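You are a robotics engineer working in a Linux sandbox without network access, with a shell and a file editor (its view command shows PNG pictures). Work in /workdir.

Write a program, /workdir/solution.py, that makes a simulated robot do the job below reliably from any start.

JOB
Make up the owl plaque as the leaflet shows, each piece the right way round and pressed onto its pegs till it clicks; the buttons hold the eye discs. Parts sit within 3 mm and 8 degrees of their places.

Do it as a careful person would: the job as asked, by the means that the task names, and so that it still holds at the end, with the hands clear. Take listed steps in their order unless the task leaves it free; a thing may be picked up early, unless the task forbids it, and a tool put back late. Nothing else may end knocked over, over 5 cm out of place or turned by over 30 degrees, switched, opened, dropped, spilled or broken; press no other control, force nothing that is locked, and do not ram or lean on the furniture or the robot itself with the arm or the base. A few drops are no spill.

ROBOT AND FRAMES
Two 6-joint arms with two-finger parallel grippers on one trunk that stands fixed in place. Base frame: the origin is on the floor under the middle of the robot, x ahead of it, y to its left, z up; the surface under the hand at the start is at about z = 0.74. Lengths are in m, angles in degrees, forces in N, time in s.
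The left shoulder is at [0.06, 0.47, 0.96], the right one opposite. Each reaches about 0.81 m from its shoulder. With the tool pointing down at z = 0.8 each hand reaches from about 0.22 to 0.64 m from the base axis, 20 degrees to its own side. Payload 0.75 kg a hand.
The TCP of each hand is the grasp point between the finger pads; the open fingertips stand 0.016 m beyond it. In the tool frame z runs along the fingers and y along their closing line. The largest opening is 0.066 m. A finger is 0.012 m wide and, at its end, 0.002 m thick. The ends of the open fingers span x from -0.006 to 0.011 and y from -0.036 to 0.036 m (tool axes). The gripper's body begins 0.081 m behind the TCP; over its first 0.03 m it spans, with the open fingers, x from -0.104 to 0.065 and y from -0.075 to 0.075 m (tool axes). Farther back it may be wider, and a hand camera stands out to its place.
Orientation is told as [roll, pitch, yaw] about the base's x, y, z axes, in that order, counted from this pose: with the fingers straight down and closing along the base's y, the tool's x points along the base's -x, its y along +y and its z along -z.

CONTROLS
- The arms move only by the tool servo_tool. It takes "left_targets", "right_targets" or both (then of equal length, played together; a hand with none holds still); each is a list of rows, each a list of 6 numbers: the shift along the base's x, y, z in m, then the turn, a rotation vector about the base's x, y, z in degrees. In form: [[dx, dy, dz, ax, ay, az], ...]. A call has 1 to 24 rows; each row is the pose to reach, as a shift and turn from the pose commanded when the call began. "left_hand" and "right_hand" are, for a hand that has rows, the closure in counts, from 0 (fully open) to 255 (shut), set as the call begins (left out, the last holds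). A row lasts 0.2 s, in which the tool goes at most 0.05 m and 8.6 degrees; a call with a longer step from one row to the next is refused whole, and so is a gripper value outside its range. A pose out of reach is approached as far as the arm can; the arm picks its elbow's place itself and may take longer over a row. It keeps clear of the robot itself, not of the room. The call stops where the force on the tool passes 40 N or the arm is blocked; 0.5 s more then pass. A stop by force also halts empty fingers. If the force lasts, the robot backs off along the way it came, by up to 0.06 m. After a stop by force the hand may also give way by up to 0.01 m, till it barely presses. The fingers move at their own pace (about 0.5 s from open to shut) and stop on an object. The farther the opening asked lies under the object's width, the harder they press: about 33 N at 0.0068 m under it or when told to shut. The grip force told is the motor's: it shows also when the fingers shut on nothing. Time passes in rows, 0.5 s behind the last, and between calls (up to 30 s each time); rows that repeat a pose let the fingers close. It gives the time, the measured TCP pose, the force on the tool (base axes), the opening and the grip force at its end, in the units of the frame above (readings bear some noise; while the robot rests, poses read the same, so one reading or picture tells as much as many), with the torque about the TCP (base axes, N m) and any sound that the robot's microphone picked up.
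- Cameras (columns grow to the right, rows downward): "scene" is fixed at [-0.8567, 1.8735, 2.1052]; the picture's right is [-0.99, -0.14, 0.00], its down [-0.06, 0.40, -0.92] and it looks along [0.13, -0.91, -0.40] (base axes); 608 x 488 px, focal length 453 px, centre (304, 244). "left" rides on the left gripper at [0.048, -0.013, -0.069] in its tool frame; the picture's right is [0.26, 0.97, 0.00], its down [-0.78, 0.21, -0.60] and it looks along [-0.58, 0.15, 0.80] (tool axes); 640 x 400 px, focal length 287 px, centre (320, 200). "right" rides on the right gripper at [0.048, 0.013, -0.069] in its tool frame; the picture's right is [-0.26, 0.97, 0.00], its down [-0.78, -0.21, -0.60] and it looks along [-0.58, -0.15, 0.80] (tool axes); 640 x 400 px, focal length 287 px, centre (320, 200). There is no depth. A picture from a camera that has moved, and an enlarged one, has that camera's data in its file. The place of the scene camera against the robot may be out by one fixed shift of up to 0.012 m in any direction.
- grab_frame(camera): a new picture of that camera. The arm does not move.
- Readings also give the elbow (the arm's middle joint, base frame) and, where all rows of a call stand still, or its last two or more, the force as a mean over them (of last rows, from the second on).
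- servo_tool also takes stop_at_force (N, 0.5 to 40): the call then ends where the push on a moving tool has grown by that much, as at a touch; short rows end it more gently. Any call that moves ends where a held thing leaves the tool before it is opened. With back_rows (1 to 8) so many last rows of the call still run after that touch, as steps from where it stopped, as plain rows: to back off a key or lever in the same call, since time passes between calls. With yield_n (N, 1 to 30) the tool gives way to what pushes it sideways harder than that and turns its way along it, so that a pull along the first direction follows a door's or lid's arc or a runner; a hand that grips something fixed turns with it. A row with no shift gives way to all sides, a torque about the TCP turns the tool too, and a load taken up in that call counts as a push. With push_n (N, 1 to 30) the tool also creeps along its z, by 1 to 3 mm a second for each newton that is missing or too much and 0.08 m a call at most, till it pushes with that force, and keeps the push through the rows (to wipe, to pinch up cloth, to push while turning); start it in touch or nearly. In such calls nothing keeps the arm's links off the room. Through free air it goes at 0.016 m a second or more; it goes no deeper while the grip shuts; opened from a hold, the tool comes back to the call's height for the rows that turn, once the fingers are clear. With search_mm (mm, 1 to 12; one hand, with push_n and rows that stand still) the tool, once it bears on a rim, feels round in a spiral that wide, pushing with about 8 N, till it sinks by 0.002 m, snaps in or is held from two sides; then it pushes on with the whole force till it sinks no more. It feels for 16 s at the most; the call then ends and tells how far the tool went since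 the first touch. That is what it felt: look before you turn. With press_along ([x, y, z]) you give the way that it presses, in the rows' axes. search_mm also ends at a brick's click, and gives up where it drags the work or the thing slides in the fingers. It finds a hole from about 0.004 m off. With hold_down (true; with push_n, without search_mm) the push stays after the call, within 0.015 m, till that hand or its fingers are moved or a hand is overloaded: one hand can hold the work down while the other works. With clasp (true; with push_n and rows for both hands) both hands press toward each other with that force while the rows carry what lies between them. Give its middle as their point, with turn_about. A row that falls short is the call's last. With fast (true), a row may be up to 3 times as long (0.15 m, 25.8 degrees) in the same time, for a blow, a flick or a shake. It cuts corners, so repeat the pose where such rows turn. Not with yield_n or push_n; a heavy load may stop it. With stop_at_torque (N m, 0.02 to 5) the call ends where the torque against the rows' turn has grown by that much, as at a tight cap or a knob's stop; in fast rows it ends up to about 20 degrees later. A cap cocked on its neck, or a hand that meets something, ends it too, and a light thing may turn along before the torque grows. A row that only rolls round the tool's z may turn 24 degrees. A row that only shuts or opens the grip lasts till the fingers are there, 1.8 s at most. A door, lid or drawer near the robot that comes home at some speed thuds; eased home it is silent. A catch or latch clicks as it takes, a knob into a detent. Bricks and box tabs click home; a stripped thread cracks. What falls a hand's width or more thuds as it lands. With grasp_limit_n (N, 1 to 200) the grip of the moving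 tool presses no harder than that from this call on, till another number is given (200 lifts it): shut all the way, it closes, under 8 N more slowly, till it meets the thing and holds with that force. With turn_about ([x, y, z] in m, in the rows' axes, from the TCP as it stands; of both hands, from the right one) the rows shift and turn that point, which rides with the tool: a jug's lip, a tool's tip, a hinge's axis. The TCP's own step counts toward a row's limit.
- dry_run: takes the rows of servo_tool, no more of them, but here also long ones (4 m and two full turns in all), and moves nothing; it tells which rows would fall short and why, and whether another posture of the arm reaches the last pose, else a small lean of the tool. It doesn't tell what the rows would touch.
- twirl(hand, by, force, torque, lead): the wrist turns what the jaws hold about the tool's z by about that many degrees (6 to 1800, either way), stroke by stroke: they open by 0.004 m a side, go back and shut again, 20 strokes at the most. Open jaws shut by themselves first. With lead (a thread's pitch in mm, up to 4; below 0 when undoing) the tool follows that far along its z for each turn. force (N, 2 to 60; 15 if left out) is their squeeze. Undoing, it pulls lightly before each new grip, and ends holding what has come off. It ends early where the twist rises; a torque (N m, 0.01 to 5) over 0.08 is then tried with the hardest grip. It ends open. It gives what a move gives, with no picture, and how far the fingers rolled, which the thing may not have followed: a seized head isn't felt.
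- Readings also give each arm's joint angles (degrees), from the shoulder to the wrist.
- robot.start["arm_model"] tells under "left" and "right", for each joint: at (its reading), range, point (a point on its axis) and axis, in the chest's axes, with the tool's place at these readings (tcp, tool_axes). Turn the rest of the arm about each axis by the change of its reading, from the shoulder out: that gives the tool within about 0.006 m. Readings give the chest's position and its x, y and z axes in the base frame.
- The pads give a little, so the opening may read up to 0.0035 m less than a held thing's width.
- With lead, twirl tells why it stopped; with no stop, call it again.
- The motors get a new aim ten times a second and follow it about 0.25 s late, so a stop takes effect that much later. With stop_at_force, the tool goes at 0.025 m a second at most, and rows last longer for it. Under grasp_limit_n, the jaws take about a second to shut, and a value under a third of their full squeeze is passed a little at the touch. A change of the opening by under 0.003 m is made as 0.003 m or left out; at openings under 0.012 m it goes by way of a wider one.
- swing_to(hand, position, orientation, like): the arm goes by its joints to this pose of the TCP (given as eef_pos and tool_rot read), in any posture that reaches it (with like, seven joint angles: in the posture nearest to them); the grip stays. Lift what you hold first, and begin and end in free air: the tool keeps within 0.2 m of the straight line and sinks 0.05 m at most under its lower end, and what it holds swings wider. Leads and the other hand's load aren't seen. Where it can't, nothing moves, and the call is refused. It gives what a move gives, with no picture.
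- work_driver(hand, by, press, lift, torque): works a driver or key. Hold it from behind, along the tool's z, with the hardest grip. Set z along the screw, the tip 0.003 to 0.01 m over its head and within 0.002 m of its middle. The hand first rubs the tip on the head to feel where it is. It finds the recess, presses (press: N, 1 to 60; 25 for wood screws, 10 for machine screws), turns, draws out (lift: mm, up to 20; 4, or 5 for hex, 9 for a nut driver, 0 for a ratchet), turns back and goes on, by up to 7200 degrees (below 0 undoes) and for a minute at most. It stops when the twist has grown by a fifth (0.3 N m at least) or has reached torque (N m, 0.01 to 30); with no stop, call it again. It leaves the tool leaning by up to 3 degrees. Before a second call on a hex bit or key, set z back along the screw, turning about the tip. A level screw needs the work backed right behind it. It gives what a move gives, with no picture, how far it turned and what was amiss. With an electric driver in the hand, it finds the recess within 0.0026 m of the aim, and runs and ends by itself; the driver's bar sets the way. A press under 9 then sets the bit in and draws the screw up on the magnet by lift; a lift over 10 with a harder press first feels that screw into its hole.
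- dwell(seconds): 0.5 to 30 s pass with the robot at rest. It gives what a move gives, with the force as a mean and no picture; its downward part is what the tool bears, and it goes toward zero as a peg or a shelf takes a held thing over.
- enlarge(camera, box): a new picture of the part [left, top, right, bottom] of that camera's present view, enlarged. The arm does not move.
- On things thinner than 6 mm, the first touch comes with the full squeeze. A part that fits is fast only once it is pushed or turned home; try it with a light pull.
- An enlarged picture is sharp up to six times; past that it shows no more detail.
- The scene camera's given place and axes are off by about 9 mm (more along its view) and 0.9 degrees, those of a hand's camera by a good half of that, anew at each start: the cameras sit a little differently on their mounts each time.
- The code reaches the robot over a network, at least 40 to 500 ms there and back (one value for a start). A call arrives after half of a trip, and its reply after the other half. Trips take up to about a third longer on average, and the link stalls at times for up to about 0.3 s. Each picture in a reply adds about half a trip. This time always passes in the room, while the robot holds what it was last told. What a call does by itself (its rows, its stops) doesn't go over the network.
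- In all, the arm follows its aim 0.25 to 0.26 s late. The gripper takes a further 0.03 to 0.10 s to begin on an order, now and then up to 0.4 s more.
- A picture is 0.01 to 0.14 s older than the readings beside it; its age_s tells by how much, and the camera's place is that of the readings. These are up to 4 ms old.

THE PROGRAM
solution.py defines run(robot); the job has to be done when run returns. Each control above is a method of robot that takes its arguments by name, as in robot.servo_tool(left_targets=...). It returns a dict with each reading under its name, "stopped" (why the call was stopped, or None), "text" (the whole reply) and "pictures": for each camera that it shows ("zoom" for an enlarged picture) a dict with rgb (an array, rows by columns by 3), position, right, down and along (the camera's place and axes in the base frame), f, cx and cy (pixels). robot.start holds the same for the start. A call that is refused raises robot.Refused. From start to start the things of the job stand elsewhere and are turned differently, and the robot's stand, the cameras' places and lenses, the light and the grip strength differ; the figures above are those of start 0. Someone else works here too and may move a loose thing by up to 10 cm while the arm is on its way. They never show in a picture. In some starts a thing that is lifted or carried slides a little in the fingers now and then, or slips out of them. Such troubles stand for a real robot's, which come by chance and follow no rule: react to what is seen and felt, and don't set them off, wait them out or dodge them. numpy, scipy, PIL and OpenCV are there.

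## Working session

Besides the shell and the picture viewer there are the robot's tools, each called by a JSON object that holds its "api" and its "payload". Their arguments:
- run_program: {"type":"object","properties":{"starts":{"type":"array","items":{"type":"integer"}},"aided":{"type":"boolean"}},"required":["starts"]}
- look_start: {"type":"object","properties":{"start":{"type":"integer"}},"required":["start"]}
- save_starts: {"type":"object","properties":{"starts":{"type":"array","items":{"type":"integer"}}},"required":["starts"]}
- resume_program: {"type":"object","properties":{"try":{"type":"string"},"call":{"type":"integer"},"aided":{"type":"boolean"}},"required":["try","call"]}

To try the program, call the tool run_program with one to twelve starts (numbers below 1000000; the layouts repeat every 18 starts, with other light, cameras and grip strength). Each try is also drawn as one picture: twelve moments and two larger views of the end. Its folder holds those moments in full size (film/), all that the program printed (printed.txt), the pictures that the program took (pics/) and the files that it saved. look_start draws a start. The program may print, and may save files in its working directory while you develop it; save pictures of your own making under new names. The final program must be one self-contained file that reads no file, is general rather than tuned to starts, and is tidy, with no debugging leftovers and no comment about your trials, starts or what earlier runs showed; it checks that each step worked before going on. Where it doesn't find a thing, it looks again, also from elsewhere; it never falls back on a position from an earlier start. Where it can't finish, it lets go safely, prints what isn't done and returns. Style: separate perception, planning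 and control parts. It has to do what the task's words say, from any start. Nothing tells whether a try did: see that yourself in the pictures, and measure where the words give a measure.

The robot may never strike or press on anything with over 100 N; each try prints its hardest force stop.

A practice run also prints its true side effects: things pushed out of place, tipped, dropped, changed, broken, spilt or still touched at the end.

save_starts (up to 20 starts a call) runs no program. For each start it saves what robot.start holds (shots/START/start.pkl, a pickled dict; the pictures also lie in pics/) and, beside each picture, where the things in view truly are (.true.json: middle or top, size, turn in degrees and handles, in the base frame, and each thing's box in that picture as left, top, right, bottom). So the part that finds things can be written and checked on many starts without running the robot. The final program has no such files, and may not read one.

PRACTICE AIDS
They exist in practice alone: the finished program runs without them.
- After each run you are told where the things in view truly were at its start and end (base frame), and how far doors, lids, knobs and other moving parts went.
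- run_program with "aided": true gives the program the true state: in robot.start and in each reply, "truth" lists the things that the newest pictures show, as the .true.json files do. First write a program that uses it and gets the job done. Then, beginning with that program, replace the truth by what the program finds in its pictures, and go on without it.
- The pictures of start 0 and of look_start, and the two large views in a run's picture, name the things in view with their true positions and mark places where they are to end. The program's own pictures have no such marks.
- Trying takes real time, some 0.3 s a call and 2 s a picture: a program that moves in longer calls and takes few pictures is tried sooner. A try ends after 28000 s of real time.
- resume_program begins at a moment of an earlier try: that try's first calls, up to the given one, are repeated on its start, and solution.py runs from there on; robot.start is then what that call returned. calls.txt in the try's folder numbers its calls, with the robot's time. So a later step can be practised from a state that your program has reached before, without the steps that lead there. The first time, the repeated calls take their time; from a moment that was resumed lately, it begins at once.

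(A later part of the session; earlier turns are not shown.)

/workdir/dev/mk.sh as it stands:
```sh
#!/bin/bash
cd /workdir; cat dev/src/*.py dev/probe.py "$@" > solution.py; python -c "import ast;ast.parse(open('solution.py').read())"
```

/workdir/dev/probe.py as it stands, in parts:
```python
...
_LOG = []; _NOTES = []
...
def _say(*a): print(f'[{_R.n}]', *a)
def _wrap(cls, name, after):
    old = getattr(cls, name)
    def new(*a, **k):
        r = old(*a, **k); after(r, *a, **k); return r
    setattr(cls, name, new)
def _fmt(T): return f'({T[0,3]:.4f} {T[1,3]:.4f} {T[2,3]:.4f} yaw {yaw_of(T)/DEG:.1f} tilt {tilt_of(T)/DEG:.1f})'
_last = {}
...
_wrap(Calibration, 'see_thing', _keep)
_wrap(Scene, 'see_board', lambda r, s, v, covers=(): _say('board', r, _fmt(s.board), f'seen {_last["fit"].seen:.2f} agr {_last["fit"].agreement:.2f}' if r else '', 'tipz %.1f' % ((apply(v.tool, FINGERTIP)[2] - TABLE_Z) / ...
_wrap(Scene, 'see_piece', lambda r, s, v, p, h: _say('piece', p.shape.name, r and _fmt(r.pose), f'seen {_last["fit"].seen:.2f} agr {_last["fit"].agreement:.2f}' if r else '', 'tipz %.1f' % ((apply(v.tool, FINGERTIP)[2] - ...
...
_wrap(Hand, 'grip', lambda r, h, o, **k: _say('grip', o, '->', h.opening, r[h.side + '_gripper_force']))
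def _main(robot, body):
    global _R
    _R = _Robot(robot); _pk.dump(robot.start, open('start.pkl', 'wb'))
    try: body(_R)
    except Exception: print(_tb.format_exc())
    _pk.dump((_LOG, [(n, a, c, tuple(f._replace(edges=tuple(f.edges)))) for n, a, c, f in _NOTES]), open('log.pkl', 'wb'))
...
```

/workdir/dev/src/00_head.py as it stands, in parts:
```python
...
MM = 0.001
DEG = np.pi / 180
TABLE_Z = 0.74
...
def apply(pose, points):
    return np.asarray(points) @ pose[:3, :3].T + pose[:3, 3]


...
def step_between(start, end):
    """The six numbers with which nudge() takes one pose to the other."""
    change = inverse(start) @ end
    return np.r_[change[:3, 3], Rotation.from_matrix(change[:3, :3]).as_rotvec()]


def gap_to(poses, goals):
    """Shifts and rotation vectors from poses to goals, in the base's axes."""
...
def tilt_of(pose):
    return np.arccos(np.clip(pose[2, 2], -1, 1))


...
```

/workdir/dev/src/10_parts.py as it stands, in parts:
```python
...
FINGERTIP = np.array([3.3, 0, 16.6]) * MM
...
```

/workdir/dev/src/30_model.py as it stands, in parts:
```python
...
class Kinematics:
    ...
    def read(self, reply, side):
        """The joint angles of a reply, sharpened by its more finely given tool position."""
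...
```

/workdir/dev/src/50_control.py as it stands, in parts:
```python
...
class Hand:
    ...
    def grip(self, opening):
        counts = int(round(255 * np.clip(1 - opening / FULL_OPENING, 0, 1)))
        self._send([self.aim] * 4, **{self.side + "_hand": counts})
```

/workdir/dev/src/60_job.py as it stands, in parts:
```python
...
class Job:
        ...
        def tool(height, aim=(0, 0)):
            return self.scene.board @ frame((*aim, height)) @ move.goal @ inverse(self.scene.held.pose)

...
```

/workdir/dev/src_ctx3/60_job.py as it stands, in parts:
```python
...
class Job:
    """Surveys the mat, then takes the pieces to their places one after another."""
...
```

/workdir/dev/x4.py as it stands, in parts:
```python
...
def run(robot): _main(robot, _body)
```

```bash
cd /workdir; cat dev/src/40_planning.py dev/src/50_control.py
```

```text
# ======================================================================================
# Planning
# ======================================================================================

class Trouble(Exception):
    """A step did not work out."""


SIDES = ("left", "right")
TIP_CLEARANCE = 2.5 * MM
CARRY_HEIGHT = 48 * MM
# How much wider than a piece the fingers open to take it, and to let it go.
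PICK_MARGIN, RELEASE_MARGIN = 14 * MM, 7 * MM
TILTS = np.array([0, 8, -8, 16, -16, 24, -24, 32]) * DEG
ROCKS = np.array([0, 2.5, -2.5, 5, -5]) * MM


# The tool's pose, and the points that its fingertips sweep, in the axes of a piece.
Stance = namedtuple("Stance", "pose fingers")


class Grip:
    """One hand's pinch on a piece, leaning about its closing line by `tilt`.

    To reach farther the hand may also come in leaning sideways: as the pads shut they then rock the
    piece onto one edge, lifting the other by `rock`.
    """

    def __init__(self, side, pinch, tilt, rock):
        self.side, self.pinch, self.tilt = side, pinch, tilt
        self.cost = (tilt / ((20 if tilt > 0 else 16) * DEG)) ** 2 + abs(rock) / (2.5 * MM)
        self.axes = flat(pinch.x, pinch.y, pinch.yaw, 0)
        edge = self.axes @ frame((0, -np.sign(rock) * pinch.width / 2, 0))
        self.rocked = edge @ frame(turn=(rock / pinch.width, 0, 0)) @ inverse(edge)
        pad = 3 * MM
        height = TIP_CLEARANCE + FINGERTIP_WIDTH / 2 * abs(np.sin(tilt)) + pad * np.cos(tilt)
        self.leaving = Stance(self._pointing(height, FINGERTIP - [0, 0, pad]), self._fingers(RELEASE_MARGIN))
        self.taking = Stance(self.rocked @ self.leaving.pose, apply(self.rocked, self._fingers(PICK_MARGIN)))

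    def _pointing(self, height, point):
        return raised(self.axes, height) @ frame(turn=(0, self.tilt, 0)) @ TOOL_DOWN @ frame(-point)

    def _fingers(self, margin):
        half = self.pinch.width / 2
        section = [(half, 0), (half + margin / 2 + 1.5 * MM, 0), (half + margin / 2 + 5 * MM, 5 * MM)]
        return apply(self.axes, [(x, sign * y, TIP_CLEARANCE + z) for x in (-8 * MM, 0, 8 * MM)
                                 for y, z in section for sign in (1, -1)])

    def pressing(self, shape):
        """The tool's pose at which the shut fingertips' lowest corner touches the top of the piece."""
        return self._pointing(shape.height, FINGERTIP - [np.sign(self.tilt) * FINGERTIP_WIDTH / 2, 0, 0])


GRIPS = {shape: [Grip(*way) for way in itertools.product(SIDES, PINCHES[shape], TILTS, ROCKS[:1 if shape.round else 5])]
         for shape in PIECES}

# A piece is taken at `source` (its pose, or an equal one) to `goal`: on the board if for a place, else on the mat.
Transfer = namedtuple("Transfer", "cost grip piece source goal place")


def viewpoint(target, yaw, tilt, way):
    """The tool's pose from which its fingers point at the target from this far away."""
    return frame(target, (0, 0, yaw)) @ frame(turn=(0, tilt, 0)) @ TOOL_DOWN @ frame((0, 0, -way))


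def equal_poses(thing):
    """The poses, turned about its middle, in which a piece looks the same."""
    turns = np.arange(0, 360, 20 if thing.shape.round else 180 if thing.shape is PERCH else 360)
    return np.array([turned(thing.pose, turn * DEG) for turn in turns])


def penalty(value, good, bad):
    """0 on the good side of `good`, rising to 1 at `bad`, and endless beyond."""
    share = (value - good) / (bad - good)
    return np.where(share <= 1, np.maximum(share, 0) ** 2, np.inf)


class Planner:
    """Chooses hands, grips and paths that the arms reach and that keep clear of the leaflet."""
    RELAY_COST = 2.0
    SPOTS = grid_around((0.39, 0), (0.16, 0.34), 0.03).reshape(-1, 2)

    def __init__(self, calibration, scene):
        self.calibration, self.scene = calibration, scene
        self.leaflet_margin = 30 * MM

    # ---- postures ----

    def _joints(self, side, tools, near=None):
        arm = self.calibration.arms[side]
        joints = arm.solve(tools, arm.guess(tools) if near is None else near)
        joints = joints - self.calibration.joint_errors(side, joints - self.calibration.joint_errors(side, joints))
        if near is None:
            joints[..., arm.ROLL] = wrap(joints[..., arm.ROLL])
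        return joints

    def joints_for(self, side, tools, near=None):
        """The joint readings at which the tool truly stands at a pose."""
        joints = self._joints(side, tools, near)
        if np.isnan(joints).any():
            raise Trouble(f"a pose is out of the {side} arm's reach")
        return joints

    def _lowest_parts(self):
        """The fingertips and what they hold, in the tool's axes."""
        return np.vstack([FINGERTIP] + hulls_of([self.scene.held] if self.scene.held else []))

    def leaflet_room(self, tools):
        if self.scene.leaflet is None:
            return np.ones(tools.shape[:-2])
        points = np.vstack([GRIPPER_BODY, self._lowest_parts()] + finger_hulls(FULL_OPENING))
        x, y, z = np.moveaxis(apply_each(inverse(self.scene.leaflet) @ tools, points), -1, 0)
        depth, width, height = LEAFLET_SIZE
        off_face = (z * depth - x * height) / np.hypot(depth, height)
        return np.max([off_face, np.abs(y) - width / 2, z - height], axis=0).min(axis=-1) - self.leaflet_margin

    def strain(self, side, tools):
        """How awkward poses are for an arm: 0 if easy, endless if out of reach or too near the leaflet."""
        arm, joints = self.calibration.arms[side], self._joints(side, tools)
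        spare = np.minimum(joints - arm.limits[:, 0], arm.limits[:, 1] - joints).min(axis=-1)
        return (4 * penalty(self.leaflet_room(tools), 25 * MM, -10 * MM) + 1.5 * penalty(spare, 20 * DEG, 5 * DEG)
                + 1.5 * penalty(np.linalg.norm(tools[..., :2, 3], axis=-1), 0.28, 0.15)
                + 3 * penalty(joints[..., arm.ELBOW], 60 * DEG, 20 * DEG)
                + penalty(joints[..., arm.PITCH], 100 * DEG, 114 * DEG)
                + 0.15 * penalty(np.abs(joints[..., arm.ROLL]), 0, np.pi))

    def views_of(self, side, target):
        """Near views of a point, turned and leaning differently."""
        views = []
        for yaws, tilts, way in (((-40, -20, 0), (0, 15), 0.16), ((100, 80, 60), (10, 20, 0), 0.10),
                                 ((-120, -100, -80), (10, 20, 0), 0.12), ((-20, 0, -50), (-12, 0, 20), 0.08)):
            options = np.array([viewpoint(target, yaw * DEG * (1 if side == "left" else -1), tilt * DEG, way)
                                for tilt in tilts for yaw in yaws])
            views.extend(options[self.strain(side, options) < 1.5][:1])
        return views

    # ---- transfers ----

    def _grip_costs(self, grips, poses, obstacles, taking):
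        """The cost of taking or leaving a piece with each grip in each of the poses."""
        stances = [grip.taking if taking else grip.leaving for grip in grips]
        tools = poses @ np.array([stance.pose for stance in stances])[:, None]
        fingers = apply_each(poses, np.array([stance.fingers for stance in stances])[:, None])
        room = np.minimum(room_among(fingers, obstacles), 2 * (fingers[..., 2] - TABLE_Z))
        costs = 3 * penalty(room.min(axis=-1), 5 * MM, -4 * MM)
        for side in SIDES:
            usable = np.isfinite(costs) & np.array([grip.side == side for grip in grips])[:, None]
            costs[usable] += (self.strain(side, tools[usable])
                              + 0.2 * self.strain(side, raised(tools[usable], CARRY_HEIGHT)))
        return costs

    def _grip_options(self, thing, obstacles, taking):
        """For each grip, its cost at a piece and the equal pose in which it is least."""
        poses = equal_poses(thing)
        costs = self._grip_costs(GRIPS[thing.shape], poses, obstacles, taking)
        return costs.min(axis=1), poses[costs.argmin(axis=1)]

    def free_spots(self, shape, obstacles):
        """Poses on the bare mat with room for a piece, by spot and by turn, and which of them are free."""
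        poses = np.array([[flat(x, y, yaw * DEG) for yaw in range(0, 360, 30)] for x, y in self.SPOTS])
        points = apply_each(poses, footprint(shape))
        free = (room_among(points, obstacles).min(axis=-1) > 18 * MM) & self.scene.on_bare_mat(points).all(axis=-1)
        if self.scene.leaflet is not None:
            free &= apply(inverse(self.scene.leaflet), points)[..., 0].max(axis=-1) < -30 * MM
        return poses, free

    def _relay(self, piece, picking, sources, placing):
        """The best way to lay a piece where it can be taken up again for its place."""
        grips, obstacles = GRIPS[piece.shape], self.scene.obstacles(piece)
        poses, free = self.free_spots(piece.shape, obstacles)
        legs = []
        for costs, taking in (picking, False), (placing, True):
            totals = costs + [grip.cost for grip in grips]
            few = np.argsort(totals)[:4]
            table = np.full((len(few),) + free.shape, np.inf)
            table[:, free] = totals[few, None] + self._grip_costs([grips[i] for i in few], poses[free], obstacles, taking)
            legs.append((few, table))
        (few, there), (_, onward) = legs
        onward = onward.min(axis=(0, 2))[:, None] if piece.shape.round else onward.min(axis=0)
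        totals = there + onward + self.RELAY_COST
        index, spot, turn = np.unravel_index(totals.argmin(), totals.shape)
        return Transfer(totals.min(), grips[few[index]], piece, sources[few[index]], poses[spot, turn], None)

    def _route(self, piece, place):
        """The next move that brings a piece to its place, with the cost of the whole way."""
        grips, obstacles = GRIPS[piece.shape], self.scene.obstacles(piece)
        picking, sources = self._grip_options(piece, obstacles, taking=True)
        placing, goals = self._grip_options(Thing(piece.shape, self.scene.board @ place.pose), obstacles, taking=False)
        totals = picking + placing + [grip.cost for grip in grips]
        best = totals.argmin()
        routes = [Transfer(totals[best], grips[best], piece, sources[best], inverse(self.scene.board) @ goals[best], place)]
        if totals[best] > self.RELAY_COST:
            routes.append(self._relay(piece, picking, sources, placing))
        return min(routes, key=lambda route: route.cost)

    def next_transfer(self, places):
        """Pair the loose pieces with these places, all for the same shape, and return the easiest move."""
        pieces = [piece for piece in self.scene.loose if piece.shape is places[0].shape]
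        routes = [[self._route(piece, place) for place in places] for piece in pieces]
        pairing = min(([row[column] for row, column in zip(routes, order)]
                       for order in itertools.permutations(range(len(places)))),
                      key=lambda moves: sum(min(move.cost, 100) for move in moves))
        move = min(pairing, key=lambda option: option.cost)
        if move.cost == np.inf:
            raise Trouble(f"neither arm can take the {places[0].shape.name} to its place")
        return move

    def spot_for_held(self, side, tool):
        """The nearest easy pose on the mat for the piece in a hand."""
        shape, pose = self.scene.held
        poses, free = self.free_spots(shape, self.scene.obstacles())
        tools = poses[free] @ inverse(pose)
        costs = self.strain(side, tools) + np.linalg.norm(gap_to(tools, tool) * [5, 5, 5, 0.3, 0.3, 0.3], axis=-1)
        if not np.isfinite(costs).any():
            raise Trouble(f"there is no room to lay the {shape.name} down")
        return poses[free][costs.argmin()]

    # ---- paths ----

    def line(self, side, start, tool):
        """Joint rows that take the tool straight to a near pose."""
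        origin = self.calibration.tool(side, start)
        step = step_between(origin, tool)
        count = int(np.linalg.norm(step[:3]) / (15 * MM)) + 1
        return self.joints_for(side, np.array([nudge(origin, step * (k + 1) / count) for k in range(count)]),
                               np.tile(start, (count, 1)))

    def path(self, side, start, goal):
        """Joint rows from one posture to another, drawn back towards the robot if the leaflet asks for it."""
        best = -np.inf, None
        for back in np.arange(0, 0.2, 0.04):
            stops = [start, goal] if back == 0 else [
                start, self._drawn_back(side, start, back), self._drawn_back(side, goal, back), goal]
            rows = np.vstack([self._leg(side, *ends) for ends in itertools.pairwise(stops)])
            room = self.leaflet_room(self.calibration.tool(side, np.vstack([start, rows])))
            if room.min() >= min(room[0], room[-1], 15 * MM) - 2 * MM:
                return rows
            if room.min() > best[0]:
                best = room.min(), rows
        return best[1]

    def _drawn_back(self, side, joints, way):
        arm = self.calibration.arms[side]
        pose = arm.pose(joints)
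        moved = arm.solve(frame((-min(way, max(pose[0, 3] - 0.27, 0)), 0, way / 3)) @ pose, joints)
        return np.where(np.isnan(moved), joints, moved)

    def _leg(self, side, start, goal):
        """Rows that turn the joints evenly while the height of the hand's lowest point changes evenly too."""
        arm = self.calibration.arms[side]
        poses = arm.pose(np.linspace(start, goal, 9))
        steps = gap_to(poses[:-1], poses[1:])
        count = int(8 * max(np.linalg.norm(steps[:, :3], axis=1).max() / 0.033,
                            np.linalg.norm(steps[:, 3:], axis=1).max() / (7.5 * DEG))) + 1
        rows = np.linspace(start, goal, count + 1)
        heights = apply_each(self.calibration.tool(side, rows), self._lowest_parts())[..., 2].min(axis=1)
        poses = arm.pose(rows)
        poses[:, 2, 3] += np.linspace(heights[0], heights[-1], count + 1) - heights
        level = arm.solve(poses, rows)
        return np.where(np.isnan(level), rows, level)[1:]


# ======================================================================================
# Control
# ======================================================================================

class Hand:
    """One arm and its gripper.

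    A joint comes to rest short of its aim, by its slack against the way it went plus a droop that
    changes with the posture. The hand learns the droop as it moves and aims past its goal by both.
    """
    SLACK = np.array([0.12, 0.75, 0.28, 0.15, 0.14, 0.12]) * DEG
    # A joint is turned back only for an error larger than this.
    LEAST_REVERSAL = np.array([0.04, 0.12, 0.04, 0.06, 0.06, 0.08]) * DEG
    STIFFNESS = np.array([3, 4.7, 6.5, 1.5, 3, 1]) / DEG

    def __init__(self, robot, side, calibration):
        self.robot, self.side, self.calibration = robot, side, calibration
        self.arm = calibration.arms[side]
        self.clicks = 0
        self._note(robot.start)
        self.aim, self.droop, self.sense = self.joints, np.zeros(6), np.ones(6)
        self.mat = np.float32([140, 152, 130])

    @property
    def tool(self):
        return self.calibration.tool(self.side, self.joints)

    def _note(self, reply):
        self.joints = self.arm.read(reply, self.side)
        self.opening = reply[self.side + "_gripper_width"]
        self.clicks += any(sound in str(reply.get("heard")) for sound in ("snap", "click"))

    def look(self, reply=None):
        """A new view, with the fingers masked out."""
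        picture = (reply or self.robot.grab_frame(camera=self.side))["pictures"][self.side]
        self.joints = self.arm.solve(camera_pose(picture) @ inverse(self.arm.mount), self.joints)
        self.calibration.arrive(self.side, self.joints)
        view = View(picture, self.side, self.joints, self.calibration, self.mat)
        self.mat = view.mat
        return view.without([apply(view.tool, hull) for hull in finger_hulls(self.opening)], margin=3)

    def _rows(self, aims):
        """The aims, with as many others in between as the longest allowed row asks for."""
        rows = []
        for first, last in itertools.pairwise([self.aim] + list(aims)):
            gap = gap_to(self.arm.pose(first), self.arm.pose(last))
            count = int(max(np.linalg.norm(gap[:3]) / 0.045, np.linalg.norm(gap[3:]) / (8 * DEG))) + 1
            rows.extend(np.linspace(first, last, count + 1)[1:])
        return rows

    def _send(self, aims, **options):
        rows = self._rows(aims)
        for first in range(0, len(rows), 18):
            chunk = np.array(rows[first:first + 18])
            targets = gap_to(self.arm.pose(self.aim), self.arm.pose(chunk)) / [1, 1, 1, DEG, DEG, DEG]
            reply = self.robot.servo_tool(**{self.side + "_targets": targets.tolist()}, **options)
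            self._note(reply)
            if reply["stopped"] or "out of reach" in reply["text"]:
                self.aim = self.joints
                raise Trouble(f"the {self.side} arm was stopped: {reply['stopped'] or 'out of reach'}")
            self.aim = chunk[-1]

    def _learn(self, turning_points):
        lag, way = self.aim - self.joints, (self.joints - turning_points) * self.sense
        gain = np.interp(way, [0.1 * DEG, 0.3 * DEG, 10 * DEG], [0, 0.35, 0.9])
        self.droop = self.droop + gain * (lag - self.sense * self.SLACK - self.droop)
        play = self.SLACK + 0.25 * DEG
        self.droop = np.clip(self.droop, lag - play, lag + play)

    def follow(self, rows, in_touch=False):
        """Go through these postures, taking up each joint's slack where it turns back."""
        turning_points, farthest, aims = self.joints, self.joints, []
        for row in rows:
            turns = (row - farthest) * self.sense < -self.LEAST_REVERSAL
            self.sense, turning_points = np.where(turns, -self.sense, self.sense), np.where(turns, farthest, turning_points)
            farthest = np.where((row - farthest) * self.sense > 0, row, farthest)
            aims.append(row + self.droop + self.sense * self.SLACK)
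        self._send(aims + aims[-1:] * (len(aims) > 2))
        if not in_touch:
            self._learn(turning_points)

    def bear_down(self, posture, force):
        """Push straight down with about this force on what the tool touches in this posture."""
        true_posture = posture + self.calibration.joint_errors(self.side, posture)
        aim = posture + self.droop - force * self.arm.jacobian(true_posture)[2] / self.STIFFNESS
        aim[self.arm.SHOULDER] += self.SLACK[self.arm.SHOULDER]
        self._send([aim] * 2)

    def swing(self, joints):
        """Go to a posture through free air; this also makes the robot's own aim known again."""
        pose, before = self.arm.pose(joints), self.joints
        angles = Rotation.from_matrix((pose @ TOOL_DOWN)[:3, :3]).as_euler("xyz", degrees=True)
        self._note(self.robot.swing_to(hand=self.side, position=pose[:3, 3].tolist(), orientation=angles.tolist(),
                                       like=np.insert(joints / DEG, 2, 0).tolist()))
        self.aim, self.sense = joints, np.where(joints < before, -1, 1)
        self._learn(before)

    def grip(self, opening):
        counts = int(round(255 * np.clip(1 - opening / FULL_OPENING, 0, 1)))
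        self._send([self.aim] * 4, **{self.side + "_hand": counts})
```

```bash
cd /workdir; cat dev/src/60_job.py; cat dev/dv.py dev/rp.py dev/show.py dev/tr.py dev/layouts.py; cat dev/x4.py
```

```text
# ======================================================================================
# The job
# ======================================================================================

class Job:
    """Surveys the mat, then takes the pieces to their places one after another."""
    # Postures for the left hand (the right one's are mirrored): the tool's x, y and z, its yaw and its lean.
    LOOKOUTS = [(0.30, 0.28, 1.00, 0, 10), (0.45, 0.28, 0.98, 0, 0), (0.33, 0.05, 1.02, 0, 10)]
    OTHER_LOOKOUTS = [(0.27, 0.42, 0.95, -20, 15), (0.42, 0.42, 0.92, -50, 0), (0.38, 0.15, 0.92, 30, 0),
                      (0.27, 0.12, 0.93, -20, 15)]
    REST = (0.30, 0.46, 1.00, 0, 0)
    # Where a piece is aimed, in turn, when it has come down on top of its pegs.
    AIMS = np.array([(0, 0), (0, 0), (0, 0), (1, 0), (-1, 0), (0, 1), (0, -1),
                     (1.3, 1.3), (-1.3, -1.3), (1.3, -1.3), (-1.3, 1.3)]) * MM
    PRESSING_FORCES = np.arange(10, 33, 3)
    TRIES_PER_PIECE = 7

    def __init__(self, robot):
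        self.robot = robot
        self.calibration = Calibration({side: Kinematics(robot.start, side) for side in SIDES})
        self.scene = Scene(self.calibration)
        self.planner = Planner(self.calibration, self.scene)
        self.hands = {side: Hand(robot, side, self.calibration) for side in SIDES}
        self.hand = None
        self.last_seen = {}

    # ---- moving ----

    def posture(self, side, x, y, z, yaw, lean):
        mirror = 1 if side == "left" else -1
        return self.planner.joints_for(side, viewpoint((x, y * mirror, z), yaw * mirror * DEG, lean * DEG, 0))

    def use(self, side):
        """Work with this hand from now on, once the other is out of its way."""
        if self.hand not in (None, self.hands[side]):
            self.rest()
        self.hand = self.hands[side]

    def rest(self):
        self.travel(self.posture(self.hand.side, *self.REST))

    def travel(self, joints):
        self.hand.follow(self.planner.path(self.hand.side, self.hand.joints, joints))

    def go(self, tool):
        self.travel(self.planner.joints_for(self.hand.side, tool))

    def steer(self, tool, tolerance=np.inf, in_touch=False):
        """A short straight move, repeated a few times until the tool stands within the tolerance."""
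        for _ in range(4):
            self.hand.follow(self.planner.line(self.hand.side, self.hand.joints, tool), in_touch)
            if np.linalg.norm(gap_to(self.hand.tool, tool) * [1, 1, 0.6, 0.04, 0.04, 0.04]) < tolerance:
                return

    def rise(self):
        """Lift the hand straight up to the height at which it passes over everything on the mat."""
        tool = self.hand.tool
        self.steer(raised(tool, max(TABLE_Z + CARRY_HEIGHT + TIP_CLEARANCE - apply(tool, FINGERTIP)[2], 5 * MM)))

    def sink(self, tool, start):
        """Lower the tool in small steps from a height above a pose; returns the height at which it ends."""
        for height in np.r_[np.arange(start, 0.5 * MM, -2 * MM)[1:], 0]:
            self.steer(raised(tool, height), in_touch=True)
            reached = gap_to(tool, self.hand.tool)[2]
            if reached > height + 3 * MM:
                break
        return reached

    # ---- looking ----

    def look_from(self, postures):
        views = []
        for joints in postures:
            self.travel(joints)
            views.append(self.hand.look())
            self.scene.see_board(views[-1])
        return views

    def look_over(self, side, lookouts):
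        self.use(side)
        return self.look_from([self.posture(side, *lookout) for lookout in lookouts])

    def look_at(self, side, target):
        self.use(side)
        return self.look_from([self.planner.joints_for(side, tool) for tool in self.planner.views_of(side, target)])

    def survey(self):
        """Calibrate the cameras on the fingers and the arms on the board, and find everything."""
        for side, hand in self.hands.items():
            view = hand.look(self.robot.start)
            view.hidden[:] = 0
            self.calibration.see_fingers(view, find_fingers(view, hand.opening))
            hand.swing(self.posture(side, *self.REST))
        views = []
        for lookouts in self.LOOKOUTS, self.OTHER_LOOKOUTS:
            for side in SIDES:
                views += self.look_over(side, lookouts)
            if self.scene.board_found:
                break
        else:
            raise Trouble("the back board was not found")
        for side in reversed(SIDES):
            self.scene.leaflet = find_leaflet([view.refresh() for view in views])
            self.look_at(side, self.scene.board[:3, 3])
        self.scene.leaflet = find_leaflet([view.refresh() for view in views])
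        self.planner.leaflet_margin = 8 * MM
        self.scene.take_stock(views)

    def seek_near(self, shape, target):
        side = max(SIDES, key=lambda side: (len(self.planner.views_of(side, target)), side == self.hand.side))
        self.use(side)
        self.hand.grip(FULL_OPENING)
        views = self.look_at(side, target)
        self.scene.take_stock(views)
        if self.scene.missing(shape) and len(views) > 1:
            self.scene.find_fallen(views, shape, target[:2])

    def seek(self, shape):
        """Look for a missing piece where it was last seen, then all over the mat, then on the board."""
        if shape in self.last_seen:
            self.seek_near(shape, np.r_[self.last_seen[shape][:2, 3], TABLE_Z])
        for lookouts, side in itertools.product((self.LOOKOUTS, self.OTHER_LOOKOUTS), SIDES):
            if self.scene.missing(shape):
                self.scene.take_stock(self.look_over(side, lookouts))
        if self.scene.missing(shape):
            self.seek_near(shape, self.scene.board[:3, 3])

    def sight(self):
        """Look at the held piece and the board; returns whether the board was seen."""
        view = self.hand.look()
        if not self.scene.see_held(view):
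            raise Trouble(f"the {self.scene.held.shape.name} does not sit in the fingers as it should")
        return self.scene.see_board(view)

    # ---- handling pieces ----

    def pick(self, move):
        """Take up a piece; returns False, with the scene brought up to date, if it has been moved."""
        grip, piece = move.grip, Thing(move.piece.shape, move.source)
        self.scene.loose = self.scene.others(move.piece) + [piece]
        self.calibration.restart("piece", piece.pose)
        self.last_seen[piece.shape] = piece.pose
        self.use(grip.side)
        self.go(raised(piece.pose @ grip.taking.pose, CARRY_HEIGHT))
        self.hand.grip(grip.pinch.width + PICK_MARGIN)
        for height, tolerance in (14 * MM, 2 * MM), (0, 1.2 * MM), (None, None):
            before, piece = piece, self.scene.see_piece(self.hand.look(), piece)
            if piece is None or np.linalg.norm(step_between(before.pose, piece.pose) * [1, 1, 1, 0, 0, 0.05]) > 15 * MM:
                self.rise()
                return False
            if height is not None:
                self.steer(raised(piece.pose @ grip.taking.pose, height), tolerance)
        self.hand.grip(0)
        if not -5 * MM < self.hand.opening - grip.pinch.width < 2 * MM:
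            self.scene.loose = self.scene.others(piece)
            raise Trouble(f"the fingers missed the {piece.shape.name}")
        in_tool = inverse(self.hand.tool) @ piece.pose @ grip.rocked
        self.scene.take(piece, frame((0, -(in_tool @ grip.axes)[1, 3], 0)) @ in_tool)
        self.rise()
        return True

    def release(self):
        """Open the fingers a little and lift them off; returns the piece where it was let go."""
        shape, pose = self.scene.held
        piece = Thing(shape, self.hand.tool @ pose)
        self.hand.grip(self.hand.opening + 2 * MM + RELEASE_MARGIN)
        self.scene.held, self.last_seen[shape] = None, piece.pose
        self.rise()
        return piece

    def lay_down(self, pose):
        self.go(raised(pose, CARRY_HEIGHT) @ inverse(self.scene.held.pose))
        self.sight()
        tool = pose @ inverse(self.scene.held.pose)
        self.steer(raised(tool, 5 * MM))
        self.sink(raised(tool, -MM), 6 * MM)
        piece = self.release()
        self.scene.loose.append(Thing(piece.shape, levelled(piece.pose)))

    def thread(self, move):
        """Lower the held piece onto its pegs; where it lands on top of them, lift it, look and try again."""
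        def tool(height, aim=(0, 0)):
            return self.scene.board @ frame((*aim, height)) @ move.goal @ inverse(self.scene.held.pose)

        hover = max(CARRY_HEIGHT - move.goal[2, 3], move.place.peg_height + 22 * MM)
        for _ in range(3):
            expected = self.scene.board
            self.go(tool(hover))
            if not self.sight():
                raise Trouble("the board is not where it was")
            if distance(expected, self.scene.board) < 15 * MM:
                break
        over = move.place.peg_height + 3 * MM
        self.steer(tool(over + 5 * MM))
        for aim in self.AIMS:
            self.sight()
            self.steer(tool(over, aim), 1.5 * MM)
            if self.sink(tool(0, aim), over) < 3.5 * MM:
                return
            self.calibration.loosen("board")
            self.steer(tool(over + 3 * MM))
        raise Trouble(f"the {move.place.shape.name} does not go onto its pegs")

    def press(self, move):
        """Press on the piece with the shut fingertips, harder and harder; returns whether it clicked."""
        tool = self.scene.board @ move.goal @ move.grip.pressing(move.place.shape)
        clicks = self.hand.clicks
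        self.hand.grip(0)
        self.steer(raised(tool, 5 * MM), 1.5 * MM)
        self.sink(raised(tool, -2 * MM), 7 * MM)
        touching = self.hand.joints
        for force in self.PRESSING_FORCES:
            if self.hand.clicks > clicks:
                break
            self.hand.bear_down(touching, force)
        self.hand.bear_down(touching, 0)
        self.calibration.loosen("board")
        self.rise()
        return self.hand.clicks > clicks

    def inspect(self, place):
        view = self.hand.look()
        return self.scene.see_board(view) and self.scene.see_seated(view, place)

    def put_on(self, move):
        clicks = self.hand.clicks
        self.thread(move)
        self.release()
        self.calibration.loosen("board")
        for _ in range(3):
            if self.hand.clicks > clicks:
                break
            if not self.inspect(move.place):
                raise Trouble(f"the {move.place.shape.name} is not at its place")
            if not move.place.clicks or self.press(move):
                break
        else:
            raise Trouble(f"the {move.place.shape.name} does not click")
        self.scene.filled.append(move.place)

    def recover(self):
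        """After trouble: lift the hand clear and lay down what it still holds."""
        held = self.scene.held
        if held and self.hand.opening < 5 * MM:
            self.scene.held, self.last_seen[held.shape] = None, self.hand.tool @ held.pose
        elif not held:
            self.hand.grip(self.hand.opening + RELEASE_MARGIN)
        self.calibration.loosen("board")
        self.rise()
        self.hand.swing(self.planner.joints_for(self.hand.side, raised(self.hand.tool, 0.03), self.hand.joints))
        if self.scene.held:
            self.lay_down(self.planner.spot_for_held(self.hand.side, self.hand.tool))

    # ---- the whole ----

    def advance(self, places):
        """Bring one piece to one of these places, or nearer to it."""
        shape = places[0].shape
        if self.scene.missing(shape) >= len(places):
            self.seek(shape)
        if self.scene.missing(shape) >= len(places):
            raise Trouble(f"no loose {shape.name} was found")
        move = self.planner.next_transfer(places)
        if not self.pick(move):
            return
        if move.place is None:
            self.lay_down(move.goal)
        else:
            self.put_on(move)

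    def complete(self, step):
        """Fill the places of one step of the leaflet; returns whether that was done."""
        troubled = False
        for _ in range(self.TRIES_PER_PIECE * len(step)):
            try:
                if troubled:
                    self.recover()
                troubled = False
                self.advance([place for place in step if place not in self.scene.filled])
            except (Trouble, self.robot.Refused) as trouble:
                print(f"Trying again: {trouble}.")
                troubled = True
            if all(place in self.scene.filled for place in step):
                return True
        return False

    def run(self):
        self.survey()
        for step in STEPS:
            if not self.complete(step):
                self.recover()
                break
        self.rest()
        undone = [place.shape.name for place in PLACES if place not in self.scene.filled]
        print("Not done: " + ", ".join(undone) + "." if undone else "The owl plaque is made up.")


def run(robot):
    Job(robot).run()
import glob, pickle, json, time, sys, os
for _f in sorted(glob.glob('/workdir/dev/src/*.py')): exec(compile(open(_f).read(),_f,'exec'))
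from PIL import Image
np.set_printoptions(precision=2,suppress=True,linewidth=190)
def campose(p):
    T=np.eye(4); T[:3,:3]=Rotation.from_matrix(np.array([p['right'],p['down'],p['along']]).T).as_matrix(); T[:3,3]=p['position']; return T
def toolpose(o,h):
    T=np.eye(4); T[:3,:3]=Rotation.from_euler('xyz',o[h+'_tool_rot'],degrees=True).as_matrix()@np.diag([-1.,1,-1]); T[:3,3]=o[h+'_eef_pos']; return T
def sheet(ims,cols,path='/tmp/v/a.png',scale=1):
    h=max(i.shape[0] for i in ims); w=max(i.shape[1] for i in ims); rows=-(-len(ims)//cols)
    S=np.zeros((rows*h,cols*w,3),np.uint8)
    for j,a in enumerate(ims): S[(j//cols)*h:(j//cols)*h+a.shape[0],(j%cols)*w:(j%cols)*w+a.shape[1]]=a
    if scale!=1: S=cv2.resize(S,None,fx=scale,fy=scale,interpolation=cv2.INTER_AREA if scale<1 else cv2.INTER_CUBIC)
    Image.fromarray(S).save(path)
def draw(view,fits,k=1,mask=True):
    im=np.clip(view.image*view.mat-8,0,255); im=(255*(im/255)**.8).astype(np.uint8)
    if mask: im[cv2.morphologyEx(view.hidden,cv2.MORPH_GRADIENT,np.ones((2,2)))>0]=(0,0,255)
    im=cv2.resize(im,None,fx=k,fy=k,interpolation=cv2.INTER_CUBIC)
    for f in fits:
        if len(f.edges.points)==0: continue
        w=f.edges.weights/max(f.edges.weights.max(),1e-9)
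        for p,a in zip(view.project(apply(f.pose,f.edges.points)),w):
            cv2.circle(im,tuple(int(v) for v in (p*k-.5)*16),16,(0,255,255) if a>.5 else (255,0,0),-1,cv2.LINE_AA,4)
    return im
exec(open('/workdir/dev/dv.py').read())
def load(run):
    d=glob.glob(f'/workdir/runs/{run:03d}_*')[0]; log,notes=pickle.load(open(d+'/log.pkl','rb'))
    files=sorted(f for f in glob.glob(d+'/pics/*.png') if not os.path.basename(f).startswith('000_'))
    k=0; out=[]
    for name,args,rep,pics in log:
        rep=dict(rep); rep['pictures']={}
        for c,p in pics.items():
            rep['pictures'][c]=dict(p,file=files[k]); k+=1
        out.append((name,args,rep))
    return d,out,notes
def rgbof(p): return dict(p,rgb=np.array(Image.open(p['file']).convert('RGB')))
class Replay:
    Refused=RuntimeError
    def __init__(s,run,start=None):
        s.d,s.log,s.notes=load(run); s.n=0
        s.start=pickle.load(open(s.d+'/start.pkl','rb')) if os.path.exists(s.d+'/start.pkl') else pickle.load(open(f'/workdir/shots/{s.d.split("start")[-1]}/start.pkl','rb'))
    def __getattr__(s,name):
        def call(**k):
            n,a,r=s.log[s.n]; assert n==name,(s.n,n,name); s.n+=1
            return dict(r,pictures={c:rgbof(p) for c,p in r['pictures'].items()})
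        return call
exec(open('/workdir/dev/rp.py').read())
run=int(sys.argv[1]); d,log,notes=load(run); ims=[]
want=[int(a) for a in sys.argv[2:] if a.isdigit()]
for n in want:
    p=next(iter(log[n-1][2]['pictures'].values())); im=rgbof(p)['rgb'].copy()
    if 'raw' not in sys.argv:
      for m,name,cam,f in notes:
        if m==n:
            pose,edges=f[0],Edges(*f[1]); loc=apply(inverse(cam)@pose,edges.points); px=np.array([p['cx'],p['cy']])+p['f']*loc[:,:2]/loc[:,2:]
            w=edges.weights/max(edges.weights.max(),1e-9)
            for q,a in zip(px,w): cv2.circle(im,tuple(int(v) for v in (q-.5)*16),14,(0,255,255) if a>.5 else (255,0,0),-1,cv2.LINE_AA,4)
    if 'top' in sys.argv: im=im[:260]
    cv2.putText(im,str(n),(5,20),0,.7,(255,255,0),2); ims.append(im)
sheet(ims,2 if len(ims)>1 else 1)
exec(open('/workdir/dev/rp.py').read())
d,log,notes=load(int(sys.argv[1]))
for i,(n,a,r) in enumerate(log):
    if i+1>=int(sys.argv[2]) and i+1<=int(sys.argv[3]) and r.get('truth'):
        print(i+1,n,[(t['name'][4:],t['centre'],t['yaw'],t['foot_top_z']) for t in r['truth'] if any(k in t['name'] for k in sys.argv[4:])])
NAMES={'owl back board':BOARD,'owl perch':PERCH,'owl belly':BELLY,'owl beak':BEAK,'owl wing':WING,'eye disc':DISC,'eye button':BUTTON}
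def truth_thing(t):
    sh=NAMES[t['name']]; T=flat(*t['centre'][:2],(t['yaw']+(0 if sh is PERCH else 90))*DEG,t['foot_top_z'][0])
    return Thing(sh,T@frame((-.0084,0,0)) if sh is BOARD else T)
def layout(n):
    out=[]; leaf=None
    for s in range(n,54,18):
        for f in glob.glob(f'/workdir/shots/{s}/pics/*.true.json'):
            for t in json.load(open(f))['things']:
                if t['name']=='owl leaflet': leaf=flat(*t['centre'][:2],(t['yaw']+90)*DEG)@frame((-.0965,0,0)); leafyaw=t['yaw']
                if t['name'] in NAMES:
                    th=truth_thing(t)
                    if not any(o.shape is th.shape and distance(o.pose,th.pose)<.01 for o in out): out.append(th)
    return out,leaf
def _body(robot):
    job = Job(robot); H = job.hands
    for side, hand in H.items():
        hand.swing(job.posture(side, 0.33 if side == 'left' else 0.48, 0.2 if side == 'left' else 0.1, 0.88, 0))
    base = {s: H[s].aim.copy() for s in SIDES}; out = []
    def send(ds, tag=''):
        k = {}
        for s, h in H.items():
            k[s + '_targets'] = [(gap_to(h.arm.pose(h.aim), h.arm.pose(base[s] + d * DEG)) / _UNIT * [MM, MM, MM, 1, 1, 1]).tolist() for d in ds]
            h.aim = base[s] + ds[-1] * DEG
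        r = robot.servo_tool(**k, fast=tag.startswith('dith'))
        for s, h in H.items(): h._note(r)
        out.append((tag, ds[-1].copy(), [(H[s].joints - base[s]) / DEG for s in SIDES], [np.r_[r[s + '_contact_force'], r[s + '_torque']] for s in SIDES], r['clock']))
    rng = np.random.default_rng(0)
    back = -np.array([0.35 + 0.5, 1.55 + 1.0, 0.6 + 0.6, 0.4 + 1.0, -0.5 - 1.0, 0.4 + 1.0])
    for tag, shape in (('jump', [1, 1, 1, 0, 0]), ('ramp2', [1, 1, 1, .5, 0, 0]), ('ramp5', [1, 1, 1, .6, .45, .3, .15, 0, 0]), ('big', [1, 1.6, 1.6, 1.6, 1, .5, 0, 0])):
        for i in range(16):
            d = rng.uniform(-.25, .25, 6); send([d + s * back for s in shape], tag)
    half = np.array([0.3, 0.9, 0.5, 0.4, 0.45, 0.4])
    for tag, shape in (('dither1', [a * (-1) ** k for k, a in enumerate(np.linspace(2.4, 0, 13))]), ('dither2', [a * (-1) ** k for k, a in enumerate(np.linspace(1.8, 0, 10)) for _ in (0, 1)])):
        for i in range(16):
            d = rng.uniform(-.25, .25, 6); send([d + s * half for s in shape], tag)
    _pk.dump(out, open('id.pkl', 'wb'))
    a = robot.dwell(seconds=0.5)
    for i in range(30): b = robot.servo_tool(left_targets=[[0, 0, 0, 0, 0, 0.04]], right_targets=[[0, 0.00004, 0, 0, 0, 0]])
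    for i in range(30): b = robot.servo_tool(left_targets=[[0, 0, 0, 0, 0, 0.04]], right_targets=[[0, 0.00004, 0, 0, 0, 0]])
    print(a['left_tool_rot'], b['left_tool_rot'], a['right_eef_pos'], b['right_eef_pos'])
    for i in range(3):
        b = robot.dwell(seconds=10); print(b['left_eef_pos'], b['left_tool_rot'], b['right_eef_pos'], b['right_tool_rot'])
def run(robot): _main(robot, _body)
```

```bash
cd /workdir; python - <<'E'
s=open('dev/probe.py').read()
a=s.index("_wrap(Scene, 'see_board'"); b=s.index("def _main(")
new='''_wrap(Scene, 'see_board', lambda r, s, v: _say('board', r, _fmt(s.board), f'seen {_last["fit"].seen:.2f} agr {_last["fit"].agreement:.2f}' if r else '', 'tipz %.1f' % ((apply(v.tool, FINGERTIP)[2] - TABLE_Z) / MM)))
_wrap(Scene, 'see_piece', lambda r, s, v, p: _say('piece', p.shape.name, r and _fmt(r.pose), f'seen {_last["fit"].seen:.2f} agr {_last["fit"].agreement:.2f}' if r else '', 'tipz %.1f' % ((apply(v.tool, FINGERTIP)[2] - TABLE_Z) / MM)))
_wrap(Scene, 'see_held', lambda r, s, v: _say('held', r, step_between(_last['grasp'], s.held.pose) / _UNIT, 'slid' if s.grasp is s.held.pose else ''))
_wrap(Scene, 'take', lambda r, s, p, g: _last.update(grasp=g))
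_wrap(Scene, 'see_seated', lambda r, s, v, p: _say('seated', p.shape.name, r))
_wrap(Scene, 'take_stock', lambda r, s, v: _say('stock', [(t.shape.name, _fmt(t.pose)) for t in s.loose], 'leaflet', None if s.leaflet is None else _fmt(s.leaflet)))
_wrap(Scene, 'find_fallen', lambda r, s, *a: _say('fallen', [(t.shape.name, _fmt(t.pose)) for t in s.loose]))
_wrap(Planner, 'next_transfer', lambda m, p, places: _say('=== MOVE', m.piece.shape.name, m.grip.side, 'tilt %.0f' % (m.grip.tilt / DEG), 'rock %.1f' % (tilt_of(m.grip.rocked) / DEG), 'cost %.2f' % m.cost, 'RELAY ' + _fmt(m.goal) if m.place is None else '', 'clock', _LOG[-1][2].get('clock')))
_wrap(Job, 'steer', lambda r, j, tool, *a, **k: _V and _say('steer left', gap_to(j.hand.tool, tool) / _UNIT, 'droop', j.hand.droop / DEG))
_wrap(Job, 'go', lambda r, j, tool, *a, **k: _V and _say('go left', gap_to(j.hand.tool, tool) / _UNIT, 'droop', j.hand.droop / DEG))
_wrap(Job, 'sink', lambda r, j, tool, start: _say('sink to %.1f' % (r / MM), 'off', gap_to(j.hand.tool, tool) / _UNIT, 'F', np.array(_LOG[-1][2][j.hand.side + '_contact_force'])))
_wrap(Hand, 'bear_down', lambda r, h, p, f: _say('bear', f, 'moved', gap_to(h.calibration.tool(h.side, p), h.tool) / _UNIT, 'F', np.array(_LOG[-1][2][h.side + '_contact_force'])))
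_wrap(Hand, 'grip', lambda r, h, o: _say('grip', round(o, 4), '->', h.opening, _LOG[-1][2][h.side + '_gripper_force']))
_V = True
'''
s=s[:a]+new+s[b:]
s=s.replace("def _main(robot, body):","def _main(robot, body):")
open('dev/probe.py','w').write(s)
open('dev/x5.py','w').write('''def run(robot): _main(robot, lambda r: Job(r).run())
''')
E
dev/mk.sh dev/x5.py
```

```text
(no output)
```

{"api": "run_program", "payload": {"starts": [3]}}

```text
start 3: the program ran to its end; ended at 811 s after 637 calls; force stops 0; side effects: none; picture: runs/021_start3/film.png
truly, at the start (base frame, m): owl back board middle [0.38, 0.012, 0.753], turned -90.0 degrees; eye disc middle [0.347, 0.258, 0.745], turned -118.0 degrees; eye disc middle [0.292, -0.271, 0.745], turned 53.0 degrees; owl perch middle [0.375, -0.178, 0.745], turned 29.0 degrees; owl belly middle [0.377, 0.163, 0.745], turned -141.0 degrees; owl beak middle [0.505, 0.134, 0.745], turned -177.0 degrees; owl wing middle [0.456, 0.287, 0.745], turned 118.0 degrees; owl wing middle [0.504, -0.301, 0.745], turned 28.0 degrees; eye button middle [0.538, -0.136, 0.745], turned -1.0 degrees; eye button middle [0.531, -0.032, 0.745], turned -179.0 degrees
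truly, at the end (base frame, m): owl back board middle [0.389, 0.02, 0.753], turned -89.0 degrees; eye disc middle [0.442, 0.052, 0.754], turned 82.0 degrees; owl perch middle [0.29, 0.018, 0.755], turned 91.0 degrees; owl belly middle [0.35, 0.019, 0.755], turned -89.0 degrees; owl beak middle [0.407, 0.021, 0.755], turned -88.0 degrees; owl wing middle [0.357, 0.071, 0.755], turned -89.0 degrees; owl wing middle [0.359, -0.031, 0.755], turned -89.0 degrees; bead box middle [0.238, 0.535, 0.749], turned -82.0 degrees; ribbon reel middle [0.388, 0.585, 0.749], turned -110.0 degrees; pink mailer right inner wall middle [0.266, 0.626, 0.741], turned to 0.0 degrees (shut 90.0, open 0.0); pink mailer right wall top middle [0.266, 0.66, 0.741], turned to 0.0 degrees (shut 90.0, open 0.0); pink mailer right outer wall middle [0.266, 0.695, 0.741], turned to -0.0 degrees (shut 90.0, open 0.0); pink mailer right front ear middle [0.176, 0.704, 0.741], turned to -0.0 degrees (shut 90.0, open 0.0); brass reel pin middle [0.433, -0.779, 0.777], turned 90.0 degrees; large cotton reel middle [0.353, -0.795, 0.761], turned 90.0 degrees; large cotton reel middle [0.268, -0.8, 0.761], turned 90.0 degrees
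truly, parts that move: pink mailer right inner wall turns from 90 (shut) to 0 (open) degrees: 0 at the start, 0 to 0 on the way, 0 at the end; pink mailer right wall top turns from 90 (shut) to 0 (open) degrees: 0 at the start, 0 to 0 on the way, 0 at the end; pink mailer right outer wall turns from 90 (shut) to 0 (open) degrees: -0 at the start, -0 to -0 on the way, -0 at the end; pink mailer right front ear turns from 90 (shut) to 0 (open) degrees: -0 at the start, -0 to -0 on the way, -0 at the end
roop [ 0.02 -1.22 -0.47  0.1  -0.08 -0.19]
[612] steer left [-0.55 -0.4  -0.36 -0.17  0.26 -0.17] droop [ 0.02 -1.22 -0.47  0.1  -0.08 -0.19]
[613] steer left [-0.56 -0.59 -1.87 -0.34  0.14  0.08] droop [ 0.02 -1.22 -0.47  0.1  -0.08 -0.19]
[614] steer left [-0.65 -0.7  -3.76 -0.41  0.08  0.17] droop [ 0.02 -1.22 -0.47  0.1  -0.08 -0.19]
[614] sink to 7.8 off [-0.65 -0.7  -7.76 -0.41  0.08  0.17] F [ -6.5 -10.8   6.5]
[615] steer left [ 0.62  0.79  3.27  0.06 -0.35  0.15] droop [ 0.02 -1.31 -0.47  0.   -0.05 -0.18]
[616] held True [ 1.2   0.09  2.37 -0.46 -3.18 -0.  ] 
[616] board True (0.3763 0.0145 0.7400 yaw 0.1 tilt 0.0) seen 0.24 agr 0.96 tipz 31.7
[617] steer left [ 0.25 -0.17 -0.53 -0.19 -0.09  0.06] droop [ 0.02 -1.28 -0.52 -0.07  0.   -0.18]
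[618] steer left [-0.59  0.41 -1.34  0.01  0.11  0.06] droop [ 0.02 -1.28 -0.52 -0.07  0.   -0.18]
[619] steer left [-0.4  -0.33 -1.54 -0.1  -0.02  0.09] droop [ 0.02 -1.28 -0.52 -0.07  0.   -0.18]
[620] steer left [-0.57  0.15 -2.73 -0.02  0.05  0.07] droop [ 0.02 -1.28 -0.52 -0.07  0.   -0.18]
[621] steer left [-0.46  0.32 -2.18  0.05  0.04  0.05] droop [ 0.02 -1.28 -0.52 -0.07  0.   -0.18]
[622] steer left [-0.55  0.13 -2.37 -0.01  0.1   0.04] droop [ 0.02 -1.28 -0.52 -0.07  0.   -0.18]
[622] sink to 2.4 off [-0.55  0.13 -2.37 -0.01  0.1   0.04] F [1.2 2.  4. ]
[623] grip 0.0342 -> 0.034 0.0
[624] steer left [ 0.87  0.85  3.88  0.56 -0.44 -0.2 ] droop [ 0.02 -1.5  -0.39 -0.21 -0.28  0.04]
[625] board True (0.3766 0.0148 0.7400 yaw 0.3 tilt 0.0) seen 0.26 agr 0.95 tipz 46.7
[625] seated eye button True
[626] grip 0 -> 0.0 25.3
[628] steer left [ 0.25 -1.01 -0.27 -0.09 -0.03 -0.03] droop [ 0.01 -1.12 -0.93 -0.19  0.08  0.08]
[629] steer left [ 0.08 -1.18 -0.24 -0.17  0.06 -0.03] droop [ 0.01 -1.12 -0.93 -0.19  0.08  0.08]
[630] steer left [-0.07 -0.67 -1.08 -0.06 -0.01  0.  ] droop [ 0.01 -1.12 -0.93 -0.19  0.08  0.08]
[631] steer left [-0.16 -0.66 -2.99 -0.07 -0.    0.01] droop [ 0.01 -1.12 -0.93 -0.19  0.08  0.08]
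[632] steer left [-0.37 -0.75 -3.87 -0.11  0.03  0.01] droop [ 0.01 -1.12 -0.93 -0.19  0.08  0.08]
[632] sink to 3.9 off [-0.37 -0.75 -3.87 -0.11  0.03  0.01] F [-3.5 -4.9  4.9]
  [633] servo_tool stopped=None ['heard: snap']
[633] bear 10 moved [ 0.2   0.53 -1.62 -0.06 -0.15  0.13] F [-6.3 -8.3 11.8]
[634] bear 0 moved [ 0.45  0.56 -1.19 -0.11 -0.02  0.16] F [1.7 1.5 4.2]
[635] steer left [-0.06  0.25  5.75  0.19 -0.04 -0.11] droop [ 0.01 -1.47 -0.9  -0.17  0.23  0.1 ]
The owl plaque is made up.
```

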